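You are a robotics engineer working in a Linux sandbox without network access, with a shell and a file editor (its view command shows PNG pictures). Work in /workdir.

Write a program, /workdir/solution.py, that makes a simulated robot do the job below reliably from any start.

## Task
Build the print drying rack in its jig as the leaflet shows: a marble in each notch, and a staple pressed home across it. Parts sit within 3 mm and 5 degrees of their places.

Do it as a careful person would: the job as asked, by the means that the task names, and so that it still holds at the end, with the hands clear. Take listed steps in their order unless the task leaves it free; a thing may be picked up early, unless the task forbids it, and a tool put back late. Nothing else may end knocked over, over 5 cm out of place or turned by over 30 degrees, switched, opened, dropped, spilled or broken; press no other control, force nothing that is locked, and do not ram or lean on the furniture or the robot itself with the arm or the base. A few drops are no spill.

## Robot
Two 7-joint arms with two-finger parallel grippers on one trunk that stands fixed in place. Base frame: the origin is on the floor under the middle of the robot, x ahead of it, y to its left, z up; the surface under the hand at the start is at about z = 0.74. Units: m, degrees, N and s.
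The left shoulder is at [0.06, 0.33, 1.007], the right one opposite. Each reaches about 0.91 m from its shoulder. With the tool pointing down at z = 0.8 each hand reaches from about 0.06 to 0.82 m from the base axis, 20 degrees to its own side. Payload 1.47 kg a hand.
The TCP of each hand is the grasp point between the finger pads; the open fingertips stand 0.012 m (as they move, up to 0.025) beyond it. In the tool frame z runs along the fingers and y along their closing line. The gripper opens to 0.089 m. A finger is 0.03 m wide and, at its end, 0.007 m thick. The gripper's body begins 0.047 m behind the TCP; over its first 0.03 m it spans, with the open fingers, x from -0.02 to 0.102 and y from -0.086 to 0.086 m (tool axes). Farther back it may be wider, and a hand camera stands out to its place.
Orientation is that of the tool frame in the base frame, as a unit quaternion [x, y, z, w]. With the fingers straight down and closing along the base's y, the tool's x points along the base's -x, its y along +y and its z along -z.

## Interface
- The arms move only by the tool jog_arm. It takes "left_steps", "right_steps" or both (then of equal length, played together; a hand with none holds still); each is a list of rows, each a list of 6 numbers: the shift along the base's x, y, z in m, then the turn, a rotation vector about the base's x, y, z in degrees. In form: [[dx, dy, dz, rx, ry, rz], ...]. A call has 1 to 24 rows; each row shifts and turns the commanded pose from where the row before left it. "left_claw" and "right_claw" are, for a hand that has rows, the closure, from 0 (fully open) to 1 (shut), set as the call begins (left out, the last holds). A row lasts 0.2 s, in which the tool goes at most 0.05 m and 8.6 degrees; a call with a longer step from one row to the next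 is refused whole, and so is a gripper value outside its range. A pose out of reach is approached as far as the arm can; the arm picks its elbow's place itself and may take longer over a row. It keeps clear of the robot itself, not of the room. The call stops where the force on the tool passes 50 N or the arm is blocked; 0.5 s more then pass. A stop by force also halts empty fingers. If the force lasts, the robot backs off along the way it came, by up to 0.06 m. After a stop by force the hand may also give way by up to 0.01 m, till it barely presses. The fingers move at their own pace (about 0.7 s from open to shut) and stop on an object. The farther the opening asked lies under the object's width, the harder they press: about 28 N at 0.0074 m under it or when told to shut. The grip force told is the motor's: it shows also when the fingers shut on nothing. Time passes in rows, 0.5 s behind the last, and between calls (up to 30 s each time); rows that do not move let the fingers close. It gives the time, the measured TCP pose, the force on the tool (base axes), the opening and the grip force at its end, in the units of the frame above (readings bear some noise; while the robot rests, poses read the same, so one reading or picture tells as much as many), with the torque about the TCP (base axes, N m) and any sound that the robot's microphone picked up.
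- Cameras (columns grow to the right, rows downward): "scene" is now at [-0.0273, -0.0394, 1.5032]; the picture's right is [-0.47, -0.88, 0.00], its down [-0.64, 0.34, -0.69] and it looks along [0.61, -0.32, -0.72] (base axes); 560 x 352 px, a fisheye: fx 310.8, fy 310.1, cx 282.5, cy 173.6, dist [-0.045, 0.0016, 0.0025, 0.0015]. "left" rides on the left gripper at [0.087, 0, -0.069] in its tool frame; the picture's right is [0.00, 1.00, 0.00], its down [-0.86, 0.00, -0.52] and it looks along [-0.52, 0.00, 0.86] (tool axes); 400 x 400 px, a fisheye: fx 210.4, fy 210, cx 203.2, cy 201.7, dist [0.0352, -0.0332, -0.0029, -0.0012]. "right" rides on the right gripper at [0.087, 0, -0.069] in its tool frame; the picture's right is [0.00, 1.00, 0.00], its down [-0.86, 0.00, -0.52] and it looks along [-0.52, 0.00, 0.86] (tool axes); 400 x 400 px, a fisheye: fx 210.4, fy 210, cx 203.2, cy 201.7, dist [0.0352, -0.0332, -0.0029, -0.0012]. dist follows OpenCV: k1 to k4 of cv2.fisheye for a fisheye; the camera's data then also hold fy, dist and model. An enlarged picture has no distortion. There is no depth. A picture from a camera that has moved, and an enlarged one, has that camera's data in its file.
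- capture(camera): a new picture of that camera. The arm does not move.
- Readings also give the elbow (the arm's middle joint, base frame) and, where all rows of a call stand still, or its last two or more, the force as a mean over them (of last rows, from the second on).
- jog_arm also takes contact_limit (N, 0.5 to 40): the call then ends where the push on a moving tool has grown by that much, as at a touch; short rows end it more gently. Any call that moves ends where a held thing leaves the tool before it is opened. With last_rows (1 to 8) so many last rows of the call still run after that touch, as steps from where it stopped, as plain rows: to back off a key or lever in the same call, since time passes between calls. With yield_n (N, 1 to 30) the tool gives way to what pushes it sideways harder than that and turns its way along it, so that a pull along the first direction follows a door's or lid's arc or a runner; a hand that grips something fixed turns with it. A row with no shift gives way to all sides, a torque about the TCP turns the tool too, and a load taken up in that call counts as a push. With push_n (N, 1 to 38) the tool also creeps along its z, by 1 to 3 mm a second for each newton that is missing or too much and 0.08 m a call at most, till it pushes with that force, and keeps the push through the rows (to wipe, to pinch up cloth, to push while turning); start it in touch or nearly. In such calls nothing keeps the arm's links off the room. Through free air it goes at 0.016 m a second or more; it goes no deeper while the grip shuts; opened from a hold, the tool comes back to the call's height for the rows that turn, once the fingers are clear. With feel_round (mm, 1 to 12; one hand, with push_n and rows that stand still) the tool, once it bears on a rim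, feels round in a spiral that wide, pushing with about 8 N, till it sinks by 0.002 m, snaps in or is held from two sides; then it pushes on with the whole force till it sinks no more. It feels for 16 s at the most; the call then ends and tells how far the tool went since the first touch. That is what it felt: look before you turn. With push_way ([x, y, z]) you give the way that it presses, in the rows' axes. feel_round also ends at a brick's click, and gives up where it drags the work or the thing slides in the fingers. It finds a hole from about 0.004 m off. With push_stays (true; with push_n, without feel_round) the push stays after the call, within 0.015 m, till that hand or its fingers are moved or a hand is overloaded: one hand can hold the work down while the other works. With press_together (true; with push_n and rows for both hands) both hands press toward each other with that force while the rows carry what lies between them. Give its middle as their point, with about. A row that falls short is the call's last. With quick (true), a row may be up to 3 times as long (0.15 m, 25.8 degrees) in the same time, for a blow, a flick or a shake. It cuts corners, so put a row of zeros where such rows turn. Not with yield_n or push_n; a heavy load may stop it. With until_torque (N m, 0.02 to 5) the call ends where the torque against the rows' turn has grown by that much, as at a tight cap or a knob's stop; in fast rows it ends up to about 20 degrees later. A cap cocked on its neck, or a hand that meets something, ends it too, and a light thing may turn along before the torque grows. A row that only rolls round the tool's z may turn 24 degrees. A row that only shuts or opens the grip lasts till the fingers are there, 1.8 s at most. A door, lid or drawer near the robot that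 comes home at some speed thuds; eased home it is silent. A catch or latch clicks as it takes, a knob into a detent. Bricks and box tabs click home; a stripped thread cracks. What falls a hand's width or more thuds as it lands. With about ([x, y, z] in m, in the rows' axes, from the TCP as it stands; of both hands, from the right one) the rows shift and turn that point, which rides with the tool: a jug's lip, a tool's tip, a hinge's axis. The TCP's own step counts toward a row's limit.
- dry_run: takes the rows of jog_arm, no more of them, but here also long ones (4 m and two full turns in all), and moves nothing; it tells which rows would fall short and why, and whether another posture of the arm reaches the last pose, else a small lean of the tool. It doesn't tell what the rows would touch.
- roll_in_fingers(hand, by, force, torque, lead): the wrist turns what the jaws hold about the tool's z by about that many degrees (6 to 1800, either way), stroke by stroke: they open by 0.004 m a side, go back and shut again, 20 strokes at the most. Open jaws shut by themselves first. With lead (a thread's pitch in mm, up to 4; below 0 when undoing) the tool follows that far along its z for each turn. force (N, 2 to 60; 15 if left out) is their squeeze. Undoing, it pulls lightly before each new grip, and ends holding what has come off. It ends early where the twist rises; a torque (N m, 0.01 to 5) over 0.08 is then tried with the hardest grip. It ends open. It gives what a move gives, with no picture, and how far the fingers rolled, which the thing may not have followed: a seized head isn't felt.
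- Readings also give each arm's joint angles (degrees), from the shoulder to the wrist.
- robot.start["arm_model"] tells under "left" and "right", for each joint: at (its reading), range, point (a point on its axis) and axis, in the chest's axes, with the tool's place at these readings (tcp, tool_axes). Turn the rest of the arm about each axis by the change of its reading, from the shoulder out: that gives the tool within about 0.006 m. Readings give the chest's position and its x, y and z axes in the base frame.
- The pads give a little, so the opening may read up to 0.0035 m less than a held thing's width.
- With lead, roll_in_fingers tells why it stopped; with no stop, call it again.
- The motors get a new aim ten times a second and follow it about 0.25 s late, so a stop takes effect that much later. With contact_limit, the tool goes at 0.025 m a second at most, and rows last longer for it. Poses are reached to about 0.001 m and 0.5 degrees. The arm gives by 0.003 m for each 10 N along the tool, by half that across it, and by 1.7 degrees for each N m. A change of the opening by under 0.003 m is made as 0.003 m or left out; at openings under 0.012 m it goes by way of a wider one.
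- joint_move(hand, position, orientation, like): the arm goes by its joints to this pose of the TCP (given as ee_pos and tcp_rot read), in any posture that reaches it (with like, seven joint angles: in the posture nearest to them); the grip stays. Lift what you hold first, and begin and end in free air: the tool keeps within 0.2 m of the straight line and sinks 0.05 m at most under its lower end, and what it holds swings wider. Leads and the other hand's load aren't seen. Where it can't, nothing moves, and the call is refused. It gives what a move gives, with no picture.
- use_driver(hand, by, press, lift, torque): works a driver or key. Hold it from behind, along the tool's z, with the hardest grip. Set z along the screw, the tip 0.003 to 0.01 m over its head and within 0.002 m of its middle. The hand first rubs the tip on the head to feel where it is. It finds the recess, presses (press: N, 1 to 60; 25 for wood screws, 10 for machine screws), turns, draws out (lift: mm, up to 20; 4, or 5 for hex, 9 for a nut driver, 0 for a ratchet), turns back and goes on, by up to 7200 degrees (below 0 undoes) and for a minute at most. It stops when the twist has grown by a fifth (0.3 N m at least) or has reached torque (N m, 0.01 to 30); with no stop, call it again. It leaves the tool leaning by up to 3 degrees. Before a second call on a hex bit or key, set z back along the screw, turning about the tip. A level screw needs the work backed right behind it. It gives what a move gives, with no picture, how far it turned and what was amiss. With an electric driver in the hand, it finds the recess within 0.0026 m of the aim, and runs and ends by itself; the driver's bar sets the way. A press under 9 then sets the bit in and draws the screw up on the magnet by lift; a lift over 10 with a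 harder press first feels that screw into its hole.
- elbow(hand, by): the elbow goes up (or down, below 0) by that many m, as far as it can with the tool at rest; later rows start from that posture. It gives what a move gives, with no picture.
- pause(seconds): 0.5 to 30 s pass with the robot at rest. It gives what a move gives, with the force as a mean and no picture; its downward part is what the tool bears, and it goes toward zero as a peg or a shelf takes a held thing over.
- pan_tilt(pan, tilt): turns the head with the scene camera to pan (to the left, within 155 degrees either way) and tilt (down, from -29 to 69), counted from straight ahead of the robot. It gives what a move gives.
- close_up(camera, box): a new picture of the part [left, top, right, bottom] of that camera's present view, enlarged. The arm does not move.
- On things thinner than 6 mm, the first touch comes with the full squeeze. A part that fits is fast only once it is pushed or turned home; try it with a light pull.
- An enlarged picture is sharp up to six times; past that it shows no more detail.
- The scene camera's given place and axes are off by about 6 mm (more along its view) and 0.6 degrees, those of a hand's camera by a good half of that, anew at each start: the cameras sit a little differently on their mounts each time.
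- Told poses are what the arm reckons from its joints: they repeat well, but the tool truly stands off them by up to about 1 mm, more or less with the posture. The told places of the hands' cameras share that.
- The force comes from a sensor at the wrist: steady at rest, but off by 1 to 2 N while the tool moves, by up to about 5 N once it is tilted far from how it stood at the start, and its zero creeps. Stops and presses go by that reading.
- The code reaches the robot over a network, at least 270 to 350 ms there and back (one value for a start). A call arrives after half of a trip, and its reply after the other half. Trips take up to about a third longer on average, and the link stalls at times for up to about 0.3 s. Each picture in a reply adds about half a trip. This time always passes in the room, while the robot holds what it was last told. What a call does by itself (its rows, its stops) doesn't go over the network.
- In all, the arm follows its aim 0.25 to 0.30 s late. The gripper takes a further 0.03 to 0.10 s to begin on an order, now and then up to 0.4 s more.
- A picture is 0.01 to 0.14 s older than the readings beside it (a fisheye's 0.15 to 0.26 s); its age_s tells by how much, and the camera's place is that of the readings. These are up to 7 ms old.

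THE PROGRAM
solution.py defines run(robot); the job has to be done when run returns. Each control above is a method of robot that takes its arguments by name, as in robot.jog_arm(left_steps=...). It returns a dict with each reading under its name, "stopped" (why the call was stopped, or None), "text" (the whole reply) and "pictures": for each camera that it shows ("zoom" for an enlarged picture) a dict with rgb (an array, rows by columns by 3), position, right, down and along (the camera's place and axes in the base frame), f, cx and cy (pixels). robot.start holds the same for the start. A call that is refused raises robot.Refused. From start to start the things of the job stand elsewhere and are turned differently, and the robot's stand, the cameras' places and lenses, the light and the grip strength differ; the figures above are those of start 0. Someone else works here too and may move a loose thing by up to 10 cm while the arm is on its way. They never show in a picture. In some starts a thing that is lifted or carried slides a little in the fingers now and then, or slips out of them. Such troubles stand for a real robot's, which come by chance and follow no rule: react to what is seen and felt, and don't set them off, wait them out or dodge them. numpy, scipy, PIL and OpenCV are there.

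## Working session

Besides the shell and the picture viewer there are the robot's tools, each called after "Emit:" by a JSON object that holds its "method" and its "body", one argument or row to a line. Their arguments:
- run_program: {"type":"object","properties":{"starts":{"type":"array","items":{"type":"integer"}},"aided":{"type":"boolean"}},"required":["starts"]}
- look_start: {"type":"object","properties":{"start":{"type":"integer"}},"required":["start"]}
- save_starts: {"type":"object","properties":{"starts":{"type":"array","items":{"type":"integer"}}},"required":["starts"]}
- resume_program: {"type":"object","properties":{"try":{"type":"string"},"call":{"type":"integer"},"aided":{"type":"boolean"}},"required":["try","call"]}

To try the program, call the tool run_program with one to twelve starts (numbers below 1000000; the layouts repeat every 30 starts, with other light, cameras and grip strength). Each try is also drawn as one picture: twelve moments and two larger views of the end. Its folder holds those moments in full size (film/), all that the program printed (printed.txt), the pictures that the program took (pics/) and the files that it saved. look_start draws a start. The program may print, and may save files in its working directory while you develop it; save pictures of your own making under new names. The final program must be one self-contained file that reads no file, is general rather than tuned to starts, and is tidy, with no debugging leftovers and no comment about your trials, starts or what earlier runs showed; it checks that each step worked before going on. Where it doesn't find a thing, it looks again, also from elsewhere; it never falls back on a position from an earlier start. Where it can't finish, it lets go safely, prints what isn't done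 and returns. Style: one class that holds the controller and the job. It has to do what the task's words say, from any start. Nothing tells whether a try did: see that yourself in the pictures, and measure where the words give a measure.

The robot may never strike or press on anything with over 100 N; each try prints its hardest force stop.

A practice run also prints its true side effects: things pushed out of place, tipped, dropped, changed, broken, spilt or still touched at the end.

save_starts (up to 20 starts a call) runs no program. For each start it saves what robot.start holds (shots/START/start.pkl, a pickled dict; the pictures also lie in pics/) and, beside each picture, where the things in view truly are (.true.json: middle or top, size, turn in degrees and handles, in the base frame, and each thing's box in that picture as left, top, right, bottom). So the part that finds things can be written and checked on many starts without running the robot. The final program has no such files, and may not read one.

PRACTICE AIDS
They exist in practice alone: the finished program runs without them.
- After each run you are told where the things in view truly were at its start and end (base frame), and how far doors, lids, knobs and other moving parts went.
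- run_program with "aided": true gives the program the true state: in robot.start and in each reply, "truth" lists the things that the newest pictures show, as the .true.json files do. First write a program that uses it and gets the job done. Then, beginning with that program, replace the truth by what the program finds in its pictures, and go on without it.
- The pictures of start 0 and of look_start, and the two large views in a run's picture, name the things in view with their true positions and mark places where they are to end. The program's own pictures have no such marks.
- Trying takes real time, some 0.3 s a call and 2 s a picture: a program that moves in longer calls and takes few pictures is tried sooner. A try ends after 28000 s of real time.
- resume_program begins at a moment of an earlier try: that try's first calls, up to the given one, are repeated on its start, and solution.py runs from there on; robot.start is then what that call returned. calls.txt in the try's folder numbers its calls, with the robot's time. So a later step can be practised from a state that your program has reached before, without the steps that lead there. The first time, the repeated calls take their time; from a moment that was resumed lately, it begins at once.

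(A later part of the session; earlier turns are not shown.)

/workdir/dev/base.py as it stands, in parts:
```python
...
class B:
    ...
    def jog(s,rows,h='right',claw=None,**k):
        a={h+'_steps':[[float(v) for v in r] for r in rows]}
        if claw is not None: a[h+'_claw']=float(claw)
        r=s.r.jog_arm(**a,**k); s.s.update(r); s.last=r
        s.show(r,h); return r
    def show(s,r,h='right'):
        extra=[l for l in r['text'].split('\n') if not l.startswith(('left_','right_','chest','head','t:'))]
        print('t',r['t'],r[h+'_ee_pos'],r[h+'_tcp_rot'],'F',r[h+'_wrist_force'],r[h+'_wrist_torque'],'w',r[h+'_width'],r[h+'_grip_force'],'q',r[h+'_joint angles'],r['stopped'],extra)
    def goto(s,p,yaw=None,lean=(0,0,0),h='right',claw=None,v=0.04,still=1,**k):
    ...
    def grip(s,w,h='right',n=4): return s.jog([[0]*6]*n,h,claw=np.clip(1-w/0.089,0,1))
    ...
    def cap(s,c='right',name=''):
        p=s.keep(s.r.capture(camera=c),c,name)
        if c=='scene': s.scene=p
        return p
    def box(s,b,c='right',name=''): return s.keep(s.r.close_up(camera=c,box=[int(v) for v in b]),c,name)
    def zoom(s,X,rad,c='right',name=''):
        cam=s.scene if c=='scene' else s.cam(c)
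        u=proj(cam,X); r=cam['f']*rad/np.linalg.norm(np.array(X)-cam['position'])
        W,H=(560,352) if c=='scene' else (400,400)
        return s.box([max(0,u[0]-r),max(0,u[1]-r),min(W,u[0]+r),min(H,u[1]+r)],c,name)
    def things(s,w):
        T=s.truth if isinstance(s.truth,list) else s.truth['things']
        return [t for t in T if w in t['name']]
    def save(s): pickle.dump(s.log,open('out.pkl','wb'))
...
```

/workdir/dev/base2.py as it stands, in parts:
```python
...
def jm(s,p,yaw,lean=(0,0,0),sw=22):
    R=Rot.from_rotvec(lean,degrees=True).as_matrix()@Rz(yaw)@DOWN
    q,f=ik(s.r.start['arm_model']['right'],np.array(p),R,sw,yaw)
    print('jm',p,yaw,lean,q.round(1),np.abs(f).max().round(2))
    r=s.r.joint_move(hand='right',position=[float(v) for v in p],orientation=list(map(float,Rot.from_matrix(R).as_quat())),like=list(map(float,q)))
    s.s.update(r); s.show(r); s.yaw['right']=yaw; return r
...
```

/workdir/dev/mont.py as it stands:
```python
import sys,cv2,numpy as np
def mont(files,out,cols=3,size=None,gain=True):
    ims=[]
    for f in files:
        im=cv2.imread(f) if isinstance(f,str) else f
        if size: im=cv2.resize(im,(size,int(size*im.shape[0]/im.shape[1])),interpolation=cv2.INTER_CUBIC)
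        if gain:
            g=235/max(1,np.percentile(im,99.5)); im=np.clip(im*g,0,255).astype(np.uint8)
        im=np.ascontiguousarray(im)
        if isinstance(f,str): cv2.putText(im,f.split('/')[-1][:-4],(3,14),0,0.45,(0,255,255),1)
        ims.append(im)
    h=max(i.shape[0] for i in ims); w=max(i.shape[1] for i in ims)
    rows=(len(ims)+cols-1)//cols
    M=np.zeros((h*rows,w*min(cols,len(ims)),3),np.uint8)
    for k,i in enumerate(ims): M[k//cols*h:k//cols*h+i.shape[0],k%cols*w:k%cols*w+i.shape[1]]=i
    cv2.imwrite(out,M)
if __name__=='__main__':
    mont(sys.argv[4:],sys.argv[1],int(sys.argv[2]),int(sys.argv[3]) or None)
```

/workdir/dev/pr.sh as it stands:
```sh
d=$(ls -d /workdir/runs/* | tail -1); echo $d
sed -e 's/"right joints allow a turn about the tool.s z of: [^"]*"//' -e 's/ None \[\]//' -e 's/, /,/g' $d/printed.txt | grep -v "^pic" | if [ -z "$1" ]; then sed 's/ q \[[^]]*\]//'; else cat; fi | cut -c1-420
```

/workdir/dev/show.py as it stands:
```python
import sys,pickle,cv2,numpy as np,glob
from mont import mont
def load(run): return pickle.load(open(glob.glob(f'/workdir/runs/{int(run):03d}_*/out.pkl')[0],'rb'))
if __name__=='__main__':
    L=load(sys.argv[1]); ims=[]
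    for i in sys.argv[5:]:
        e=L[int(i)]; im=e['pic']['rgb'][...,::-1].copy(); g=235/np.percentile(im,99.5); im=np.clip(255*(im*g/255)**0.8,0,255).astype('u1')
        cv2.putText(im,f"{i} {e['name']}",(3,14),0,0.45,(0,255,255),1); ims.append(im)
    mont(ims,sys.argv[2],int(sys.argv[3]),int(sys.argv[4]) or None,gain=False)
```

View /workdir/dev/a.png

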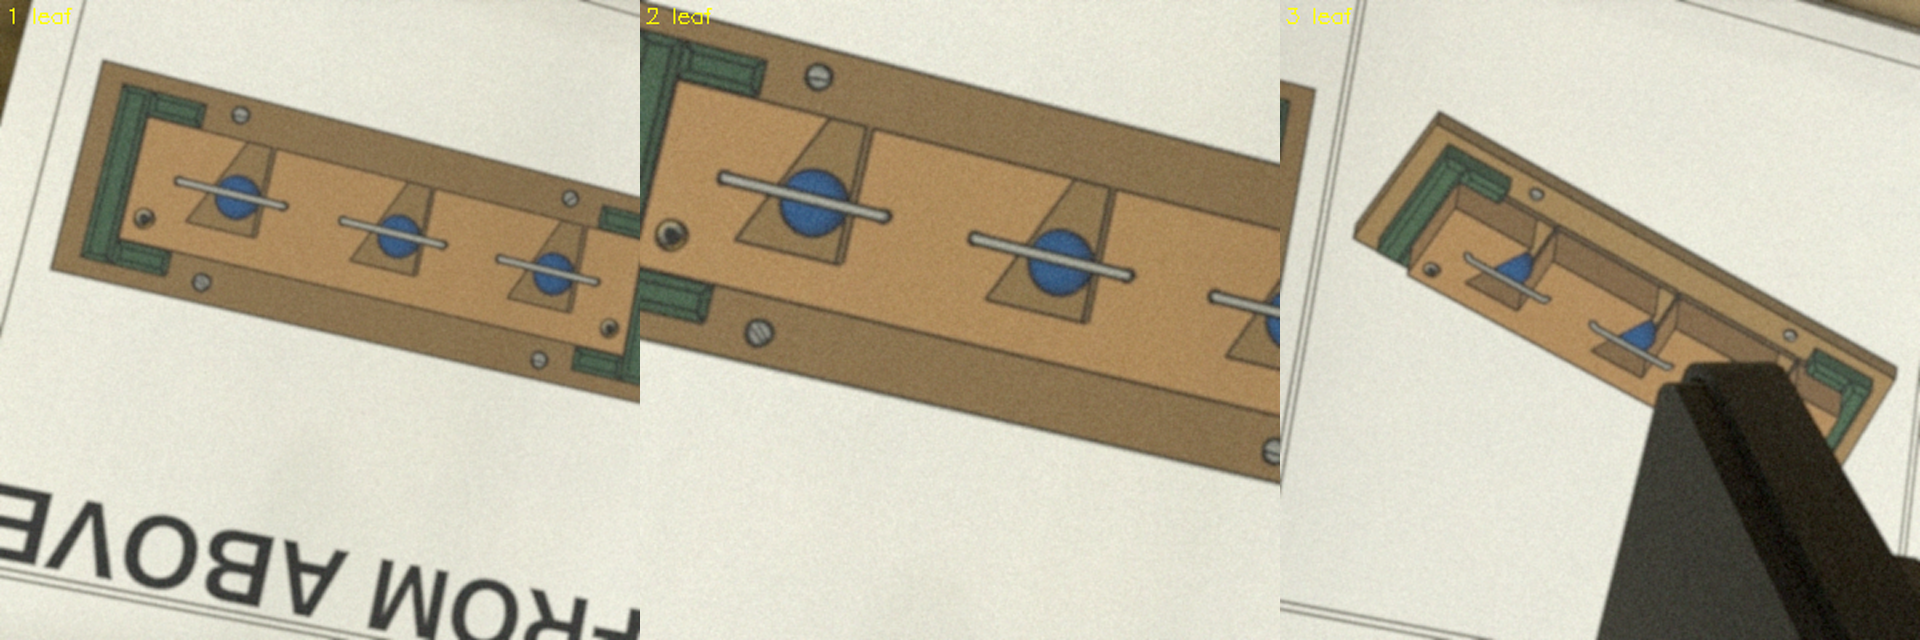

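View /workdir/dev/b.png

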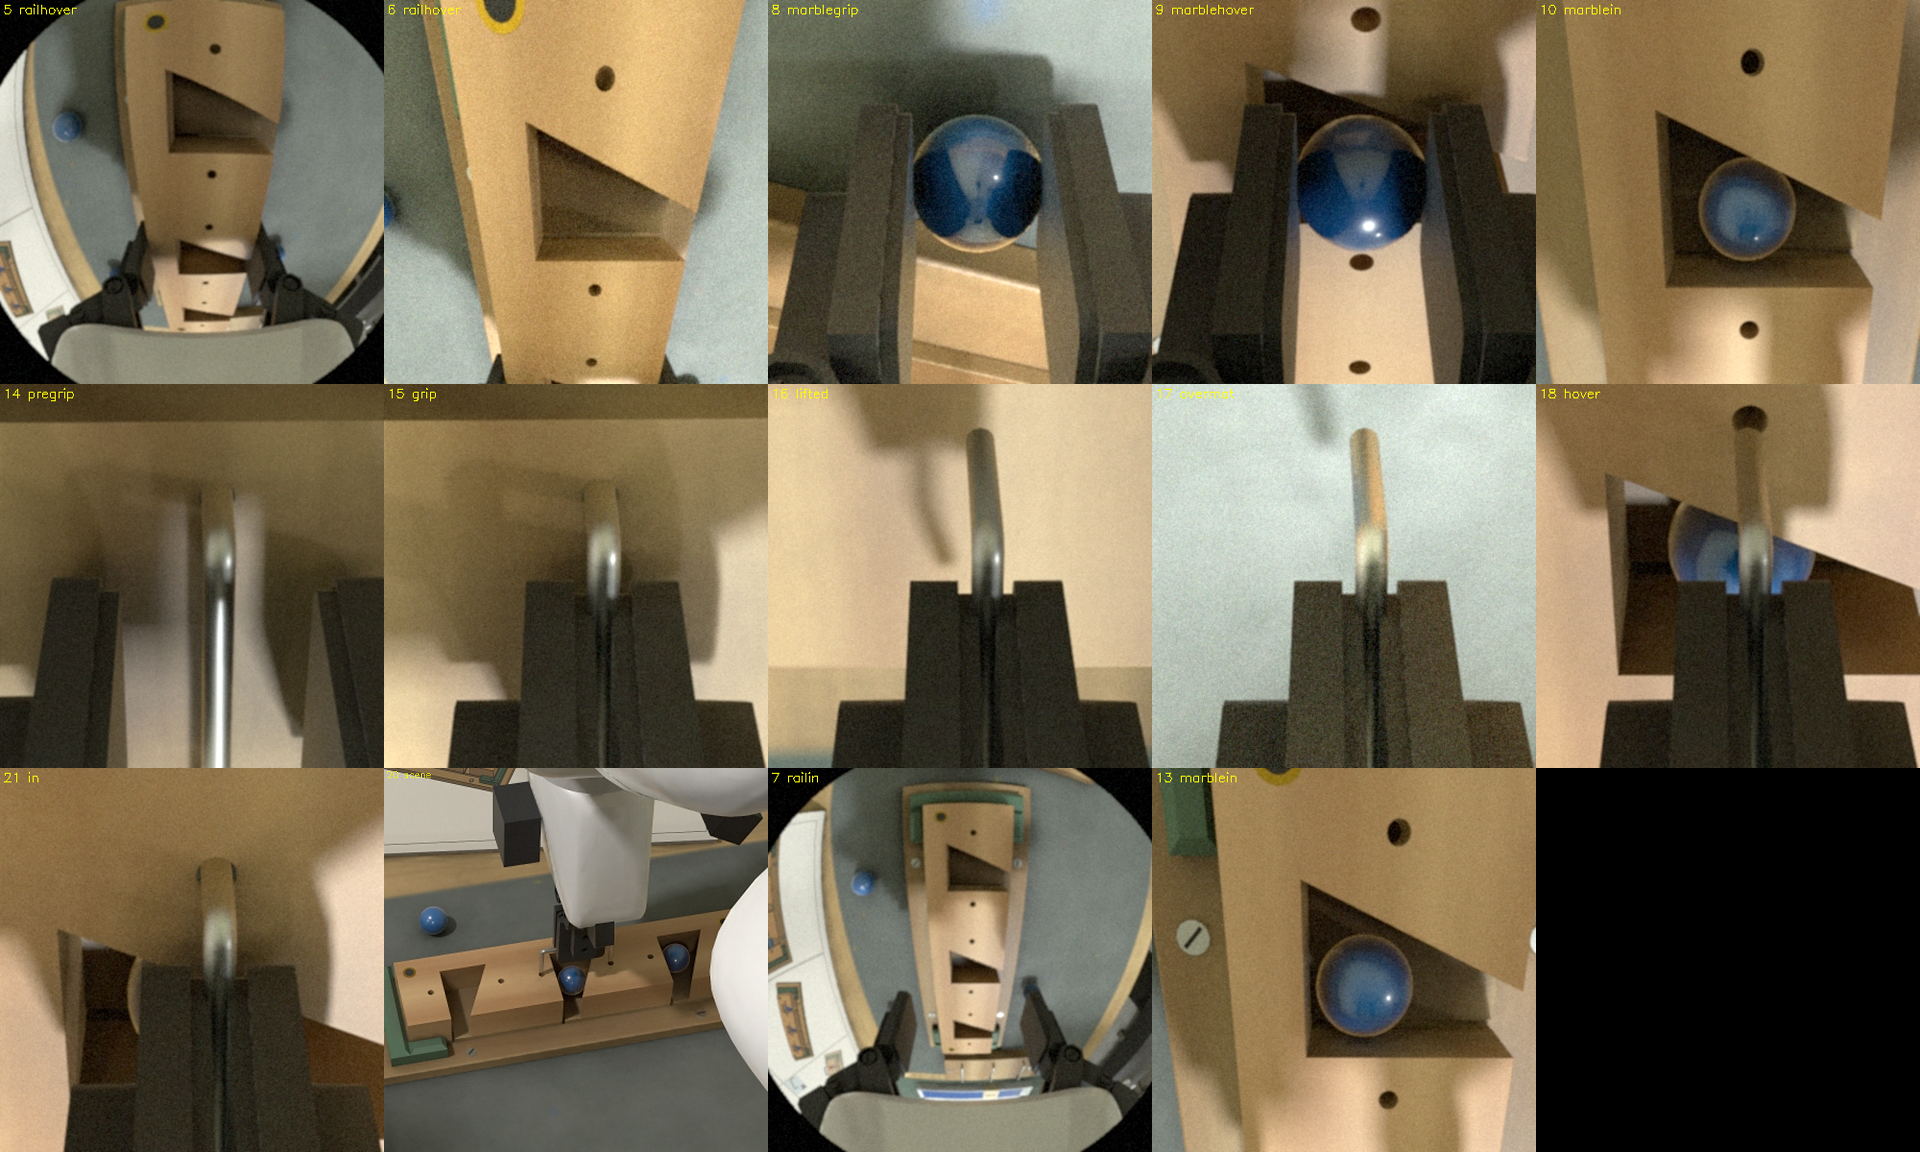

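```bash
cd /workdir; python3 -c "
import numpy as np,cv2
a=np.array([(831,118),(874,129),(735,240),(839,265),(1074,178),(1116,189),(986,299),(1088,323)],'f4')
n=np.array([(-2.3,-28),(-15,-28),(16.8,14),(-15,14)]); b=np.vstack([n+[76,0],n]).astype('f4')
H,_=cv2.findHomography(a,b)
print(cv2.perspectiveTransform(np.array([[(814,202.5),(1061,262),(722,178),(886,217),(973,238),(1129,275),(819,76),(760,333),(671,234)]],'f4'),H).round(1))
"
cat > dev/e3.py <<'E'
YAW0=90.
def main(b):
    b.grip(0.012); b.goto([0.582,-0.205,0.83],90); b.cap(); print(b.things('staple'))
    b.grip(0); b.goto([0.5855,-0.205,0.815],90,v=0.01)
    for k in range(4):
        b.jog([[0,0,-0.001,0,0,0]]*(8 if k==0 else 2)+[[0]*6]*2)
    b.cap(); print(b.things('staple'))
    for k in range(8):
        r=b.jog([[0,0,-0.002,0,0,0]]+[[0]*6]*2)
        if r['right_wrist_force'][2]>36: break
    b.cap(); print(b.things('staple'))
    b.goto([0.5855,-0.205,0.83],90,v=0.01)
    b.jm([0.58,-0.205,0.82],15); b.zoom([0.582,-0.205,0.775],0.035,name='home'); print(b.things('staple'))
    b.jm([0.60,-0.205,0.84],15,(0,-20,0)); b.zoom([0.582,-0.205,0.775],0.035,name='home')
    b.jm([0.5,-0.2,0.95],180); b.grip(0.03)
    b.goto([0.42,0.17,0.97],0,(-70,0,0),h='left'); b.cap('left'); b.zoom([0.5,-0.2,1.02],0.13,'left')
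    b.jm([0.5,-0.2,0.95],90); b.zoom([0.5,-0.2,1.02],0.13,'left');  b.zoom([0.5,-0.2,0.96],0.06,'left'); b.grip(0.07);  b.zoom([0.5,-0.2,0.98],0.1,'left'); b.cap('left')
    b.goto([0.40,0.25,1.05],0,h='left')
    b.jm([0.5,-0.005,0.84],180); b.grip(0.062); b.goto([0.5,-0.005,0.7815],180,v=0.01); b.box([145,215,265,315],name='pre'); b.grip(0.04); b.box([145,215,265,315],name='grip')
    b.goto([0.5,-0.005,0.83],180,v=0.005); b.box([145,215,265,315],name='lift'); print(b.things('staple'))
    b.jm([0.47,-0.15,0.82],180); b.box([145,215,265,315],name='overmat')
    b.jm([0.582,-0.281,0.83],180); b.goto([0.582,-0.281,0.814],180,v=0.005); b.box([145,215,265,315],name='hover'); print(b.things('staple'))
    b.jog([[0,0,-0.001,0,0,0]]*14,contact_limit=15); b.jog([[0]*6]*3); b.box([145,215,265,315],name='in'); print(b.things('staple'))
E
sed -i "s/return \[t for t in T if w in t\['name'\]\]/return [(t['centre'],t['yaw'],t['tilt']) for t in T if w in t['name']]/; s/if not l.startswith(('left_'/if not l.startswith(('stopped','left_'/" dev/base.py
cat dev/base.py dev/base2.py dev/e3.py > solution.py
```

```text
[[[ 72.9  -2.1]
  [ -3.2  -2.1]
  [100.7  -2.8]
  [ 51.1  -3. ]
  [ 24.3  -2.9]
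  [-24.4  -3.1]
  [ 80.4 -39.8]
  [ 79.   38.6]
  [110.9  16.6]]]
```

Emit:
{"method": "resume_program", "body": {
  "try": "005_start3",
  "call": 86,
  "aided": true
}}

```text
start 3: the program ran to its end; ended at 210 s after 52 calls; force stops 0; side effects: br staple0 is still touched; picture: runs/006_start3/film.png
truly, at the start (base frame, m): notched rail middle [0.44, -0.233, 0.753], turned -87.0 degrees; blue marble middle [0.668, -0.122, 0.75], turned -127.0 degrees; blue marble middle [0.515, -0.157, 0.75], turned 145.0 degrees; blue marble middle [0.671, -0.273, 0.75], turned 39.0 degrees; wire staple middle [0.5, -0.005, 0.757], turned -90.0 degrees; wire staple middle [0.545, -0.005, 0.757], turned -90.0 degrees; wire staple middle [0.59, -0.005, 0.757], turned -90.0 degrees; white sample box right front ear middle [0.478, 0.187, 0.741], turned to -0.0 degrees (shut 90.0, open 0.0); blue bundle middle [0.565, 0.105, 0.748], turned 0.0 degrees; white sample box right side middle [0.565, 0.187, 0.741], turned to 0.0 degrees (shut 90.0, open 0.0)
truly, at the end (base frame, m): notched rail middle [0.585, -0.205, 0.762], turned -90.0 degrees; blue marble middle [0.668, -0.122, 0.75], turned -127.0 degrees; blue marble middle [0.574, -0.2, 0.763], turned -131.0 degrees; blue marble middle [0.574, -0.276, 0.763], turned 100.0 degrees; wire staple middle [0.582, -0.281, 0.775], turned -90.0 degrees; wire staple middle [0.581, -0.205, 0.769], turned -90.0 degrees; wire staple middle [0.59, -0.005, 0.757], turned -90.0 degrees; drying rack leaflet middle [0.836, -0.156, 0.873], turned -99.0 degrees; white sample box inner wall middle [0.418, 0.34, 0.741], turned to -0.0 degrees (shut 90.0, open 0.0); white sample box right front ear middle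 [0.478, 0.187, 0.741], turned to -0.0 degrees (shut 90.0, open 0.0); white sample box wall top middle [0.447, 0.34, 0.741], turned to -0.0 degrees (shut 90.0, open 0.0); white sample box front wall middle [0.477, 0.34, 0.741], turned to -0.0 degrees (shut 90.0, open 0.0); white sample box right side middle [0.565, 0.187, 0.741], turned to 0.0 degrees (shut 90.0, open 0.0); white sample box middle [0.565, 0.34, 0.741], turned -90.0 degrees; blue bundle middle [0.565, 0.105, 0.748], turned 0.0 degrees; white sample box left front ear middle [0.478, 0.493, 0.741], turned to -0.0 degrees (shut 90.0, open 0.0)
truly, parts that move: white sample box right front ear turns from 90 (shut) to 0 (open) degrees: -0 at the start, -0 to -0 on the way, -0 at the end; white sample box right side turns from 90 (shut) to 0 (open) degrees: 0 at the start, 0 to 0 on the way, 0 at the end; white sample box inner wall turns from 90 (shut) to 0 (open) degrees: -0 at the start, -0 to -0 on the way, -0 at the end; white sample box wall top turns from 90 (shut) to 0 (open) degrees: -0 at the start, -0 to -0 on the way, -0 at the end; white sample box front wall turns from 90 (shut) to 0 (open) degrees: -0 at the start, -0 to -0 on the way, -0 at the end; white sample box left front ear turns from 90 (shut) to 0 (open) degrees: -0 at the start, -0 to -0 on the way, -0 at the end; white sample box right back ear turns from 90 (shut) to 0 (open) degrees: 0 at the start, 0 to 0 on the way, 0 at the end; white sample box right lid wing turns from 90 (shut) to 0 (open) degrees: 0 at the start, 0 to 0 on the way, 0 at the end
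.7, 47.5, 13.5] None ["right joints allow a turn about the tool's z of: [180.0, -210.0]"]
pic 11 pre right [ 0.588  -0.0053  0.8502] 618.8
t 191.8 [0.4999, -0.0051, 0.7819] [1.0, 0.001, -0.003, 0.003] F [0.2, 0.9, 0.1] [-0.07, 0.0, 0.01] w 0.0512 28.0 q [-105.5, -38.3, 137.5, 107.8, 34.3, 48.0, 13.9] None ["right joints allow a turn about the tool's z of: [180.0, -210.0]"]
pic 12 grip right [ 0.588  -0.0045  0.8504] 618.8
goto right [ 0.5   -0.005  0.83 ] 180 (0, 0, 0)
t 195.4 [0.4997, -0.0054, 0.8298] [1.0, 0.0, -0.003, -0.002] F [-0.2, 0.2, -0.2] [-0.02, -0.04, 0.01] w 0.0512 28.4 q [-103.2, -32.9, 134.1, 107.5, 29.9, 52.4, 16.5] None ["right joints allow a turn about the tool's z of: [180.0, -210.0]"]
pic 13 lift right [ 0.5876 -0.0053  0.8979] 618.8
[([0.5, -0.005, 0.804], -90.0, 1), ([0.581, -0.205, 0.769], -90.0, 0), ([0.59, -0.005, 0.757], -90.0, 0)]
jm [0.47, -0.15, 0.82] 180 (0, 0, 0) [-90.2 -23.7 113.  130.9  32.1  44.1   0.4] 0.0
t 198.4 [0.4709, -0.1487, 0.8203] [1.0, 0.002, -0.001, 0.0] F [0.1, -0.1, -0.3] [0.01, 0.01, 0.02] w 0.0512 27.9 q [-89.4, -25.1, 112.0, 130.3, 33.7, 45.1, -0.8] None []
pic 14 overmat right [ 0.5583 -0.1485  0.8891] 618.8
jm [0.582, -0.281, 0.83] 180 (0, 0, 0) [-130.2  -29.5  131.3  113.3   28.9   50.   -14.4] 0.0
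t 201.1 [0.5824, -0.2805, 0.8301] [1.0, 0.0, -0.001, 0.0] F [-0.1, 0.1, 0.3] [-0.02, -0.02, 0.02] w 0.0512 28.0 q [-127.3, -31.5, 127.8, 112.8, 32.0, 51.3, -16.4] None []
goto right [ 0.582 -0.281  0.814] 180 (0, 0, 0)
t 203.8 [0.5818, -0.281, 0.814] [1.0, 0.0, 0.0, 0.0] F [-0.1, 0.1, 0.0] [-0.01, -0.01, 0.01] w 0.0512 27.2 q [-128.1, -33.2, 129.0, 113.4, 34.0, 49.6, -17.7] None ["right joints allow a turn about the tool's z of: [210.0, -180.0]"]
pic 15 hover right [ 0.6692 -0.2811  0.8826] 618.8
[([0.582, -0.281, 0.789], -90.0, 1), ([0.581, -0.205, 0.769], -90.0, 0), ([0.59, -0.005, 0.757], -90.0, 0)]
t 208.1 [0.5819, -0.2815, 0.8005] [1.0, 0.0, 0.0, 0.0] F [0.1, 0.1, -0.1] [-0.01, 0.0, 0.01] w 0.0512 27.9 q [-129.1, -34.8, 130.2, 113.5, 35.7, 48.3, -18.8] None ["right joints allow a turn about the tool's z of: [210.0, -180.0]"]
t 209.6 [0.5819, -0.2815, 0.8006] [1.0, 0.0, 0.0, 0.0] F [0.0, 0.0, 0.0] [0.01, 0.0, 0.01] w 0.0512 27.9 q [-129.1, -34.8, 130.2, 113.6, 35.7, 48.3, -18.8] None ["right joints allow a turn about the tool's z of: [210.0, -180.0]"]
pic 16 in right [ 0.6694 -0.2816  0.8694] 618.8
[([0.582, -0.281, 0.775], -90.0, 1), ([0.581, -0.205, 0.769], -90.0, 0), ([0.59, -0.005, 0.757], -90.0, 0)]
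```

```bash
cd /workdir; bash dev/pr.sh | grep -v "^goto\|^jm"
```

```text
/workdir/runs/006_start3
t 127.8 [0.5815,-0.2052,0.803] [-0.705,0.71,0.001,0.001] F [0.3,0.2,0.6] [-0.02,0.03,0.02] w 0.012 0.1
t 129.1 [0.5821,-0.2053,0.83] [0.708,-0.706,0.003,0.002] F [0.4,0.1,-0.2] [-0.02,0.07,0.01] w 0.012 0.1
[([0.581,-0.204,0.769],-90.0,0),([0.59,-0.005,0.757],-90.0,0)]
t 131.6 [0.5818,-0.2051,0.8298] [0.708,-0.706,0.002,0.003] F [0.0,0.2,0.1] [-0.03,0.0,0.01] w 0.0 22.9
t 133.1 [0.5859,-0.2046,0.8147] [0.708,-0.706,0.0,-0.001] F [0.0,0.2,0.1] [-0.03,-0.01,0.01] w 0.0 22.8
t 136.1 [0.5858,-0.2047,0.8067] [0.708,-0.706,0.0,-0.001] F [-0.1,0.0,0.0] [0.01,-0.02,0.01] w 0.0 23.0
t 137.8 [0.586,-0.2045,0.8047] [0.708,-0.706,0.0,-0.001] F [0.0,0.2,-0.1] [-0.02,0.0,0.01] w 0.0 22.9
t 139.5 [0.5864,-0.2046,0.8035] [0.708,-0.706,0.0,-0.001] F [-0.1,0.1,2.3] [-0.02,-0.02,0.01] w 0.0 22.6
t 141.3 [0.5858,-0.2047,0.8012] [0.708,-0.706,0.0,-0.001] F [0.6,0.0,0.4] [0.0,0.02,0.0] w 0.0 22.3
[([0.581,-0.204,0.769],-90.0,0),([0.59,-0.005,0.757],-90.0,0)]
t 143.3 [0.5879,-0.2046,0.8003] [-0.707,0.707,-0.002,0.003] F [4.1,0.2,0.6] [0.01,-0.07,-0.04] w 0.0 22.2
t 144.9 [0.5882,-0.2051,0.7994] [-0.707,0.707,-0.002,0.004] F [4.2,-0.5,4.3] [-0.01,-0.01,-0.02] w 0.0 23.1
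t 146.4 [0.5882,-0.2051,0.7994] [-0.707,0.707,-0.002,0.004] F [4.0,-0.8,6.3] [-0.03,-0.01,-0.01] w 0.0 22.6
t 147.9 [0.5882,-0.2051,0.7994] [-0.707,0.707,-0.003,0.003] F [2.2,-0.9,10.2] [-0.09,0.07,-0.01] w 0.0 22.3
t 149.4 [0.5882,-0.205,0.7993] [-0.707,0.707,-0.004,0.002] F [0.1,-0.9,14.4] [-0.15,0.11,-0.01] w 0.0 21.6
t 150.9 [0.5882,-0.205,0.7993] [-0.707,0.707,-0.004,0.002] F [-1.8,-1.1,18.5] [-0.21,0.17,-0.01] w 0.0 21.8
t 152.4 [0.5882,-0.205,0.7993] [-0.707,0.707,-0.004,0.002] F [-3.9,-1.3,22.6] [-0.25,0.21,0.01] w 0.0 21.9
t 154.0 [0.5882,-0.2049,0.7992] [-0.707,0.707,-0.004,0.002] F [-5.8,-1.4,26.7] [-0.32,0.26,0.0] w 0.0 21.7
[([0.581,-0.204,0.769],-90.0,0),([0.59,-0.005,0.757],-90.0,0)]
t 156.5 [0.5827,-0.2047,0.8158] [0.707,-0.707,-0.004,0.003] F [0.1,0.0,0.0] [0.01,0.0,0.01] w 0.0 22.9
t 159.1 [0.58,-0.2056,0.8196] [-0.13,0.992,0.002,0.0] F [0.1,-0.5,-0.1] [0.08,0.0,0.01] w 0.0 22.5
[([0.581,-0.205,0.769],-90.0,0),([0.59,-0.005,0.757],-90.0,0)]
t 161.3 [0.5996,-0.2042,0.8403] [-0.128,0.977,-0.022,0.171] F [0.2,-0.6,-0.1] [0.09,-0.01,0.02] w 0.0 22.6
t 166.0 [0.5004,-0.1995,0.95] [1.0,-0.001,-0.002,0.002] F [-0.3,-0.1,-0.2] [0.02,-0.06,0.01] w 0.0 22.9
t 168.1 [0.5005,-0.1995,0.95] [1.0,-0.002,-0.002,0.001] F [-0.3,-0.1,-0.1] [0.01,-0.06,0.01] w 0.03 0.0
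t 171.0 [0.4194,0.1693,0.9702] [-0.001,0.818,-0.575,-0.001] F [0.4,1.2,0.8] [0.06,-0.01,-0.03] w 0.0888 0.2 None ["left joints allow a turn about the tool's z of: [30.0,-360.0]"]
t 175.0 [0.4997,-0.2005,0.95] [0.708,-0.706,-0.001,0.0] F [0.0,-0.2,0.0] [0.04,-0.01,0.01] w 0.03 0.0
t 178.3 [0.4998,-0.2004,0.9501] [0.708,-0.706,-0.001,0.0] F [-0.1,-0.1,0.1] [0.02,-0.02,0.0] w 0.07 0.1
t 182.3 [0.3997,0.2498,1.0508] [-0.001,1.0,0.0,0.001] F [0.2,0.4,0.0] [-0.07,0.02,0.01] w 0.0888 0.1 None ["left joints allow a turn about the tool's z of: [80.0,-350.0]"]
t 184.8 [0.4999,-0.0057,0.8401] [1.0,0.001,0.002,0.0] F [0.1,-0.2,-0.2] [0.03,0.01,0.01] w 0.07 0.1
t 186.8 [0.5001,-0.005,0.8398] [1.0,0.0,0.002,-0.001] F [-0.2,0.1,0.2] [-0.01,-0.03,0.0] w 0.062 0.1
t 189.1 [0.4999,-0.0053,0.7818] [1.0,0.001,-0.003,-0.002] F [-0.1,-0.2,0.0] [0.03,-0.01,0.01] w 0.062 0.1
t 191.8 [0.4999,-0.0051,0.7819] [1.0,0.001,-0.003,0.003] F [0.2,0.9,0.1] [-0.07,0.0,0.01] w 0.0512 28.0
t 195.4 [0.4997,-0.0054,0.8298] [1.0,0.0,-0.003,-0.002] F [-0.2,0.2,-0.2] [-0.02,-0.04,0.01] w 0.0512 28.4
[([0.5,-0.005,0.804],-90.0,1),([0.581,-0.205,0.769],-90.0,0),([0.59,-0.005,0.757],-90.0,0)]
t 198.4 [0.4709,-0.1487,0.8203] [1.0,0.002,-0.001,0.0] F [0.1,-0.1,-0.3] [0.01,0.01,0.02] w 0.0512 27.9
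t 201.1 [0.5824,-0.2805,0.8301] [1.0,0.0,-0.001,0.0] F [-0.1,0.1,0.3] [-0.02,-0.02,0.02] w 0.0512 28.0
t 203.8 [0.5818,-0.281,0.814] [1.0,0.0,0.0,0.0] F [-0.1,0.1,0.0] [-0.01,-0.01,0.01] w 0.0512 27.2
[([0.582,-0.281,0.789],-90.0,1),([0.581,-0.205,0.769],-90.0,0),([0.59,-0.005,0.757],-90.0,0)]
t 208.1 [0.5819,-0.2815,0.8005] [1.0,0.0,0.0,0.0] F [0.1,0.1,-0.1] [-0.01,0.0,0.01] w 0.0512 27.9
t 209.6 [0.5819,-0.2815,0.8006] [1.0,0.0,0.0,0.0] F [0.0,0.0,0.0] [0.01,0.0,0.01] w 0.0512 27.9
[([0.582,-0.281,0.775],-90.0,1),([0.581,-0.205,0.769],-90.0,0),([0.59,-0.005,0.757],-90.0,0)]
```

```bash
cd /workdir/dev; python3 -c "
from show import *
for r in (5,6):
  for i,e in enumerate(load(r)):
    T=e['truth']; T=T if isinstance(T,list) else T['things']
    if r==6 or i>9: print(r,i,e['state']['t'],[(t['centre'][:2],t['yaw'],t['tilt']) for t in T if ('marble' in t['name'] and t['centre'][0]<0.6) or 'notched' in t['name']])
"; python3 show.py 6 a.png 4 480 3 4 6 7 8 9 11 12 13 14 15 16
```

```text
5 10 81.9 [([0.584, -0.205], -90.0, 0), ([0.582, -0.203], -140.0, 32)]
5 11 90.3 [([0.584, -0.205], -90.0, 0), ([0.582, -0.203], -140.0, 32)]
5 12 96.3 [([0.584, -0.205], -90.0, 0), ([0.582, -0.203], -140.0, 32), ([0.587, -0.278], 110.0, 0)]
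5 13 100.3 [([0.584, -0.205], -90.0, 0), ([0.582, -0.203], -140.0, 32), ([0.586, -0.277], 109.0, 5)]
5 14 105.9 [([0.584, -0.205], -90.0, 0), ([0.582, -0.203], -140.0, 32), ([0.586, -0.277], 109.0, 5)]
5 15 108.4 [([0.584, -0.205], -90.0, 0), ([0.582, -0.203], -140.0, 32), ([0.586, -0.277], 109.0, 5)]
5 16 112.8 [([0.584, -0.205], -90.0, 0), ([0.582, -0.203], -140.0, 32), ([0.586, -0.277], 109.0, 5)]
5 17 115.2 [([0.584, -0.205], -90.0, 0), ([0.582, -0.203], -140.0, 32), ([0.586, -0.277], 109.0, 5)]
5 18 118.9 [([0.584, -0.205], -90.0, 0), ([0.582, -0.203], -140.0, 32), ([0.586, -0.277], 109.0, 5)]
5 19 118.9 [([0.584, -0.205], -90.0, 0), ([0.582, -0.203], -140.0, 32), ([0.586, -0.277], 109.0, 5)]
5 20 118.9 [([0.584, -0.205], -90.0, 0), ([0.582, -0.203], -140.0, 32), ([0.586, -0.277], 109.0, 5)]
5 21 125.9 [([0.584, -0.204], -90.0, 0), ([0.582, -0.202], -140.0, 32), ([0.586, -0.277], 109.0, 5)]
6 0 129.1 [([0.584, -0.204], -90.0, 0), ([0.582, -0.202], -140.0, 32), ([0.586, -0.277], 109.0, 5)]
6 1 141.3 [([0.584, -0.204], -90.0, 0), ([0.582, -0.202], -140.0, 32), ([0.586, -0.277], 109.0, 5)]
6 2 154.0 [([0.584, -0.204], -90.0, 0), ([0.581, -0.202], -141.0, 29), ([0.586, -0.277], 109.0, 9)]
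6 3 159.1 [([0.584, -0.205], -90.0, 0), ([0.574, -0.2], -131.0, 24), ([0.574, -0.276], 100.0, 85)]
6 4 161.3 [([0.584, -0.205], -90.0, 0), ([0.574, -0.2], -131.0, 24), ([0.574, -0.276], 100.0, 85)]
6 5 171.0 [([0.584, -0.205], -90.0, 0), ([0.574, -0.2], -131.0, 24), ([0.574, -0.276], 100.0, 85)]
6 6 171.0 [([0.584, -0.205], -90.0, 0), ([0.574, -0.2], -131.0, 24), ([0.574, -0.276], 100.0, 85)]
6 7 175.0 [([0.584, -0.205], -90.0, 0), ([0.574, -0.2], -131.0, 24), ([0.574, -0.276], 100.0, 85)]
6 8 175.0 [([0.584, -0.205], -90.0, 0), ([0.574, -0.2], -131.0, 24), ([0.574, -0.276], 100.0, 85)]
6 9 178.3 [([0.584, -0.205], -90.0, 0), ([0.574, -0.2], -131.0, 24), ([0.574, -0.276], 100.0, 85)]
6 10 178.3 [([0.584, -0.205], -90.0, 0), ([0.574, -0.2], -131.0, 24), ([0.574, -0.276], 100.0, 85)]
6 11 189.1 [([0.584, -0.205], -90.0, 0), ([0.574, -0.2], -131.0, 24), ([0.574, -0.276], 100.0, 85)]
6 12 191.8 [([0.584, -0.205], -90.0, 0), ([0.574, -0.2], -131.0, 24), ([0.574, -0.276], 100.0, 85)]
6 13 195.4 [([0.584, -0.205], -90.0, 0), ([0.574, -0.2], -131.0, 24), ([0.574, -0.276], 100.0, 85)]
6 14 198.4 [([0.584, -0.205], -90.0, 0), ([0.574, -0.2], -131.0, 24), ([0.574, -0.276], 100.0, 85)]
6 15 203.8 [([0.584, -0.205], -90.0, 0), ([0.574, -0.2], -131.0, 24), ([0.574, -0.276], 100.0, 85)]
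6 16 209.6 [([0.585, -0.205], -90.0, 0), ([0.574, -0.2], -131.0, 24), ([0.574, -0.276], 100.0, 85)]
```

View /workdir/dev/a.png

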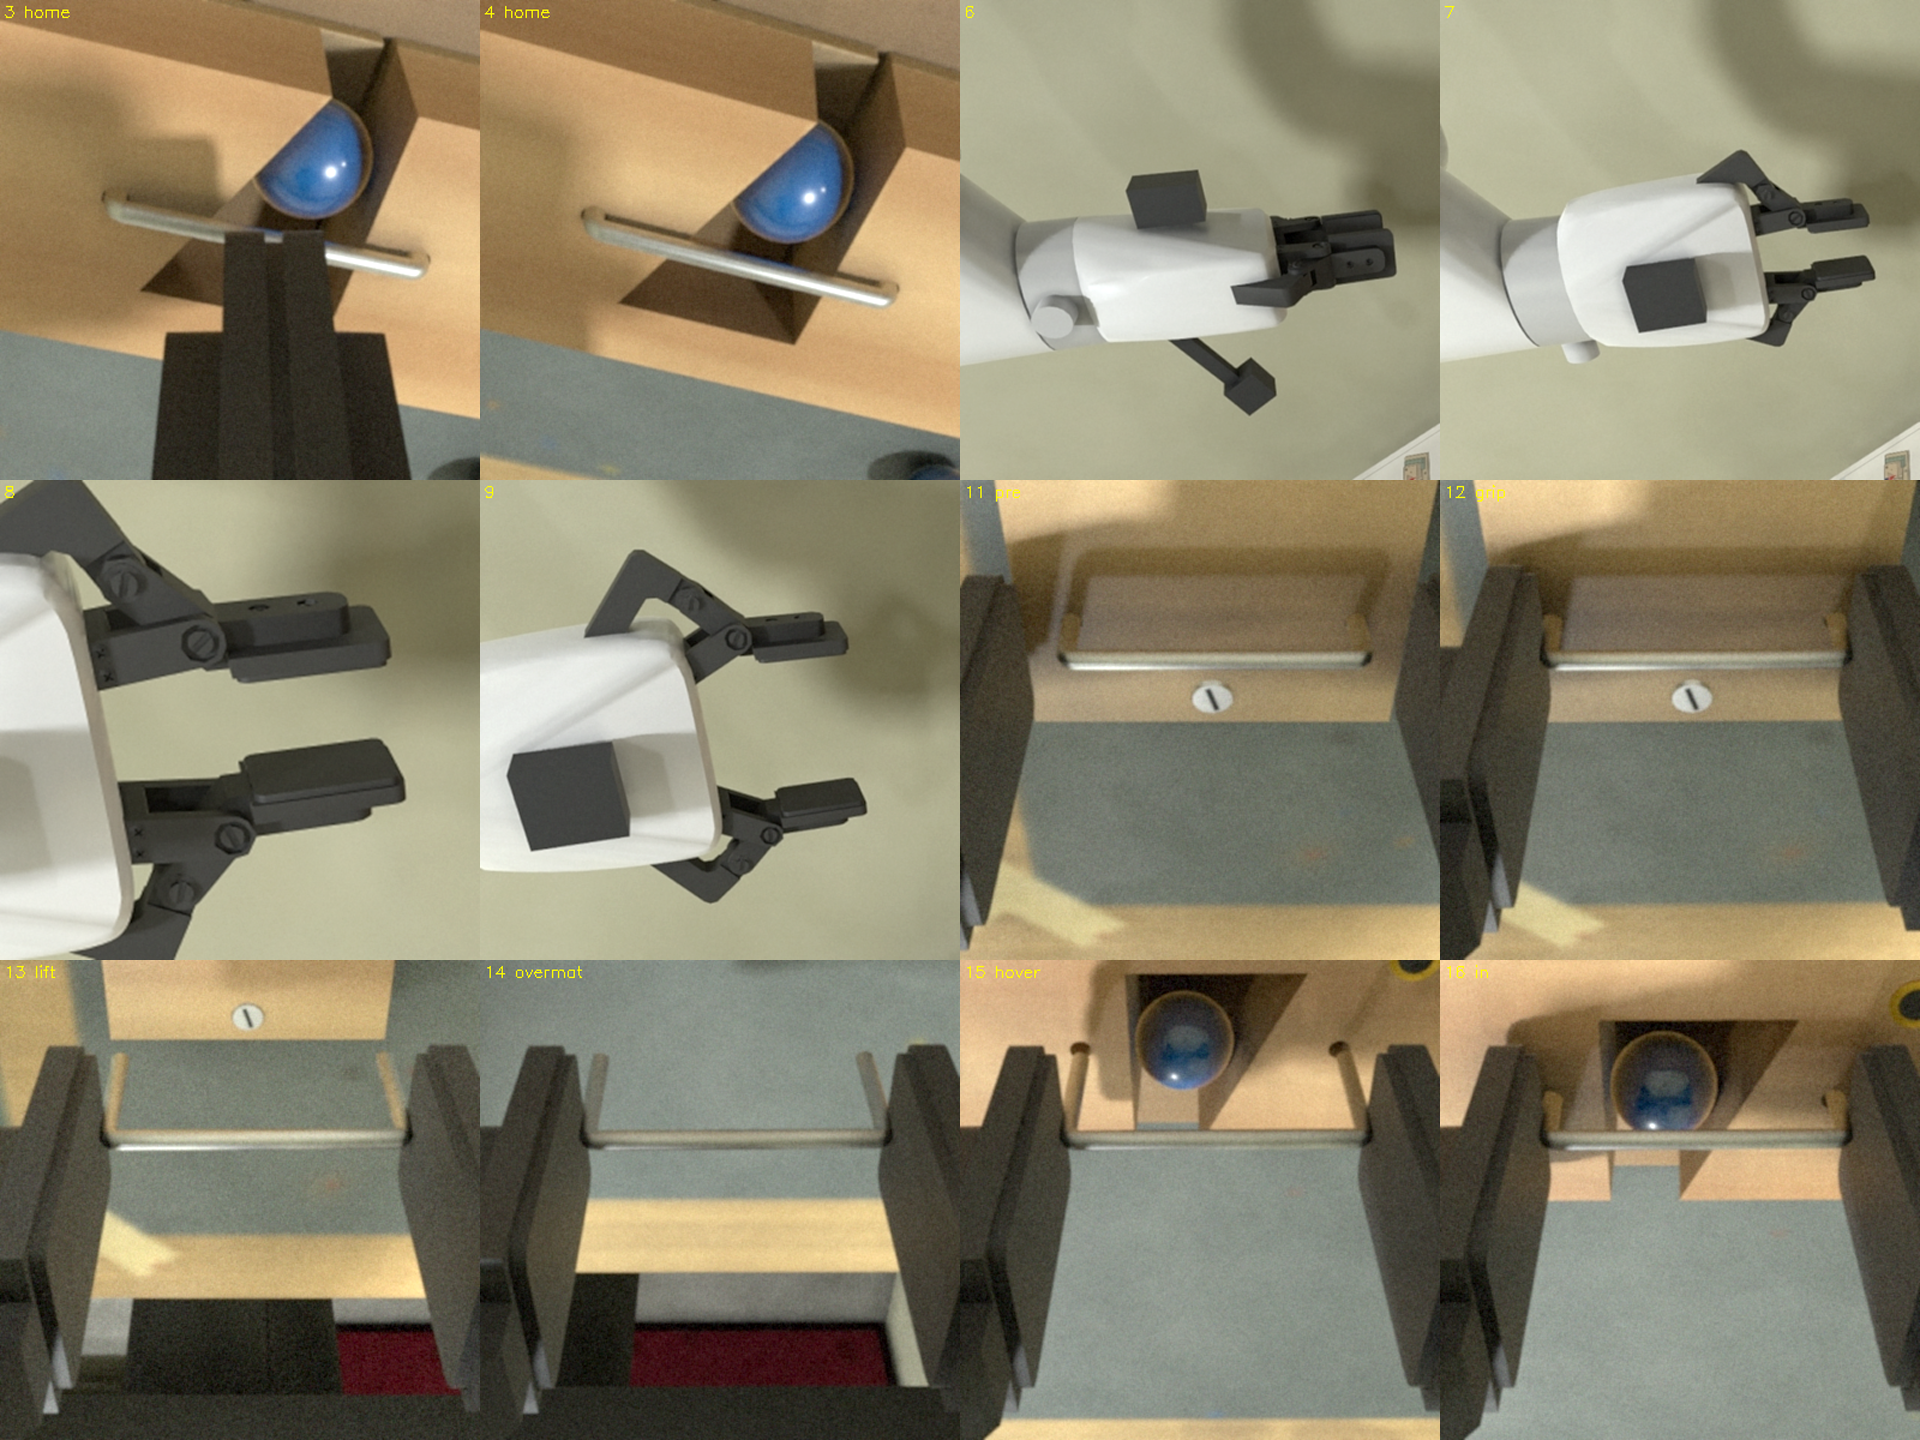

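```bash
cd /workdir; tail -3 runs/006_start3/calls.txt; cat > dev/e4.py <<'E'
YAW0=180.
def main(b):
    def look(n):
        b.box([145,215,265,315],name=n); print(n,b.things('staple'),b.things('marble'),b.things('notched'))
    b.grip(0.058); look('open'); b.goto([0.582,-0.281,0.812],180,v=0.004); b.grip(0.028)
    b.jog([[0,0,-0.001,0,0,0]]*10,contact_limit=3)
    for k in range(12):
        r=b.jog([[0,0,-0.002,0,0,0]]+[[0]*6]*2)
        if r['right_wrist_force'][2]>40: break
    look('pressed')
    b.jog([[0,0,0.002,0,0,0]]*20); b.grip(0.058); look('up')
    b.goto([0.582,-0.205,0.815],180,v=0.01); b.grip(0.028); b.goto([0.582,-0.205,0.806],180,v=0.002)
    r=b.jog([[0]*6]*10,push_n=38); print(r['text'])
    b.jog([[0]*6]*3); look('pressed')
    b.jog([[0,0,0.002,0,0,0]]*10); b.grip(0.058); look('up')
E
cat dev/base.py dev/base2.py dev/e4.py > solution.py
```

```text
136 208.1 s jog_arm
137 209.6 s jog_arm
138 210.0 s close_up
```

Emit:
{"method": "resume_program", "body": {
  "try": "006_start3",
  "call": 137,
  "aided": true
}}

```text
start 3: the program ran to its end; ended at 263 s after 30 calls; force stops 0; side effects: none; picture: runs/007_start3/film.png
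truly, at the start (base frame, m): notched rail middle [0.44, -0.233, 0.753], turned -87.0 degrees; blue marble middle [0.668, -0.122, 0.75], turned -127.0 degrees; blue marble middle [0.515, -0.157, 0.75], turned 145.0 degrees; blue marble middle [0.671, -0.273, 0.75], turned 39.0 degrees; wire staple middle [0.5, -0.005, 0.757], turned -90.0 degrees; wire staple middle [0.545, -0.005, 0.757], turned -90.0 degrees; wire staple middle [0.59, -0.005, 0.757], turned -90.0 degrees; white sample box right front ear middle [0.478, 0.187, 0.741], turned to -0.0 degrees (shut 90.0, open 0.0); blue bundle middle [0.565, 0.105, 0.748], turned 0.0 degrees; white sample box right side middle [0.565, 0.187, 0.741], turned to 0.0 degrees (shut 90.0, open 0.0)
truly, at the end (base frame, m): notched rail middle [0.585, -0.205, 0.762], turned -90.0 degrees; blue marble middle [0.668, -0.122, 0.75], turned -127.0 degrees; blue marble middle [0.576, -0.2, 0.763], turned -129.0 degrees; blue marble middle [0.575, -0.276, 0.763], turned 100.0 degrees; wire staple middle [0.582, -0.281, 0.768], turned -90.0 degrees; wire staple middle [0.582, -0.205, 0.768], turned -90.0 degrees; wire staple middle [0.59, -0.005, 0.757], turned -90.0 degrees; drying rack leaflet middle [0.836, -0.156, 0.873], turned -99.0 degrees; blue bundle middle [0.565, 0.105, 0.748], turned 0.0 degrees; white sample box inner wall middle [0.418, 0.34, 0.741], turned to -0.0 degrees (shut 90.0, open 0.0); white sample box right front ear middle [0.478, 0.187, 0.741], turned to -0.0 degrees (shut 90.0, open 0.0); white sample box wall top middle [0.447, 0.34, 0.741], turned to -0.0 degrees (shut 90.0, open 0.0); white sample box front wall middle [0.477, 0.34, 0.741], turned to -0.0 degrees (shut 90.0, open 0.0); white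 sample box right side middle [0.565, 0.187, 0.741], turned to 0.0 degrees (shut 90.0, open 0.0); white sample box middle [0.565, 0.34, 0.741], turned -90.0 degrees; white sample box left front ear middle [0.478, 0.493, 0.741], turned to -0.0 degrees (shut 90.0, open 0.0)
truly, parts that move: white sample box right front ear turns from 90 (shut) to 0 (open) degrees: -0 at the start, -0 to -0 on the way, -0 at the end; white sample box right side turns from 90 (shut) to 0 (open) degrees: 0 at the start, 0 to 0 on the way, 0 at the end; white sample box inner wall turns from 90 (shut) to 0 (open) degrees: -0 at the start, -0 to -0 on the way, -0 at the end; white sample box wall top turns from 90 (shut) to 0 (open) degrees: -0 at the start, -0 to -0 on the way, -0 at the end; white sample box front wall turns from 90 (shut) to 0 (open) degrees: -0 at the start, -0 to -0 on the way, -0 at the end; white sample box left front ear turns from 90 (shut) to 0 (open) degrees: -0 at the start, -0 to -0 on the way, -0 at the end; white sample box right back ear turns from 90 (shut) to 0 (open) degrees: 0 at the start, 0 to 0 on the way, 0 at the end; white sample box back wall turns from 90 (shut) to 0 (open) degrees: -0 at the start, -0 to -0 on the way, -0 at the end
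.003, -0.003] F [-14.4, -2.0, 38.1] [-0.1, 0.44, -0.02] w 0.0268 6.3 q [-122.4, -37.5, 130.2, 109.7, 37.7, 50.3, -12.1] None ["right joints allow a turn about the tool's z of: [200.0, -180.0]", 'heard: snap']
t: 254.4
left_ee_pos: [0.3989, 0.2501, 1.0508]
left_tcp_rot: [-0.001, 1.0, 0.0, 0.001]
left_wrist_force: [-0.5, 0.3, 0.1]
left_mean force: [-0.2, 0.28, 0.11]
left_wrist_torque: [-0.04, -0.08, 0.02]
left_width: 0.0888
left_grip_force: 0.1
left_joint angles: [69.9, -37.5, -42.0, 126.4, -24.2, 83.9, -142.8]
left_elbow: [0.0422, 0.4811, 1.2629]
right_ee_pos: [0.5851, -0.2052, 0.8026]
right_tcp_rot: [1.0, 0.003, 0.003, -0.003]
right_wrist_force: [-14.4, -2.0, 38.1]
right_mean force: [-11.81, -1.55, 30.38]
right_wrist_torque: [-0.1, 0.44, -0.02]
right_width: 0.0268
right_grip_force: 6.3
right_joint angles: [-122.4, -37.5, 130.2, 109.7, 37.7, 50.3, -12.1]
right_elbow: [0.2038, -0.1779, 1.2189]
right joints allow a turn about the tool's z of: [200.0, -180.0]
chest position: [-0.001, 0.0002, 1.0071]
chest axes: [[1.0, 0.0, 0.0011], [0.0, 1.0, -0.0002], [-0.0011, 0.0002, 1.0]]
head pan, tilt: [-12.5, 51.1]
heard: snap
t 255.9 [0.5852, -0.2052, 0.8026] [1.0, 0.003, 0.003, -0.003] F [-14.3, -2.0, 38.0] [-0.1, 0.44, -0.01] w 0.0268 5.8 q [-122.4, -37.5, 130.2, 109.7, 37.7, 50.3, -12.1] None ["right joints allow a turn about the tool's z of: [200.0, -180.0]"]
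pic 3 pressed right [ 0.6724 -0.2052  0.8718] 618.8
pressed [([0.582, -0.205, 0.768], -90.0, 0), ([0.59, -0.005, 0.757], -90.0, 0)] [([0.668, -0.122, 0.75], -127.0, 0), ([0.576, -0.2, 0.763], -129.0, 21), ([0.575, -0.276, 0.763], 100.0, 84)] [([0.585, -0.205, 0.762], -90.0, 0)]
t 259.9 [0.5836, -0.2038, 0.8035] [1.0, 0.004, 0.003, -0.004] F [-0.2, 0.9, 0.8] [-0.05, -0.01, 0.01] w 0.028 0.0 q [-121.3, -37.3, 129.4, 110.2, 38.0, 50.3, -12.2] stopped in row 10 (right hand): the held thing left the tool; the commanded pose is now the measured one ["right joints allow a turn about the tool's z of: [200.0, -180.0]"]
t 262.1 [0.5836, -0.2039, 0.8035] [1.0, 0.004, 0.003, -0.004] F [-0.1, 0.3, -0.1] [-0.04, -0.02, 0.01] w 0.058 0.2 q [-121.3, -37.3, 129.3, 110.2, 38.0, 50.3, -12.2] None ["right joints allow a turn about the tool's z of: [200.0, -180.0]"]
pic 4 up right [ 0.6707 -0.2039  0.8732] 618.8
up [([0.582, -0.205, 0.768], -90.0, 0), ([0.59, -0.005, 0.757], -90.0, 0)] [([0.668, -0.122, 0.75], -127.0, 0), ([0.576, -0.2, 0.763], -129.0, 21), ([0.575, -0.276, 0.763], 100.0, 84)] [([0.585, -0.205, 0.762], -90.0, 0)]
```

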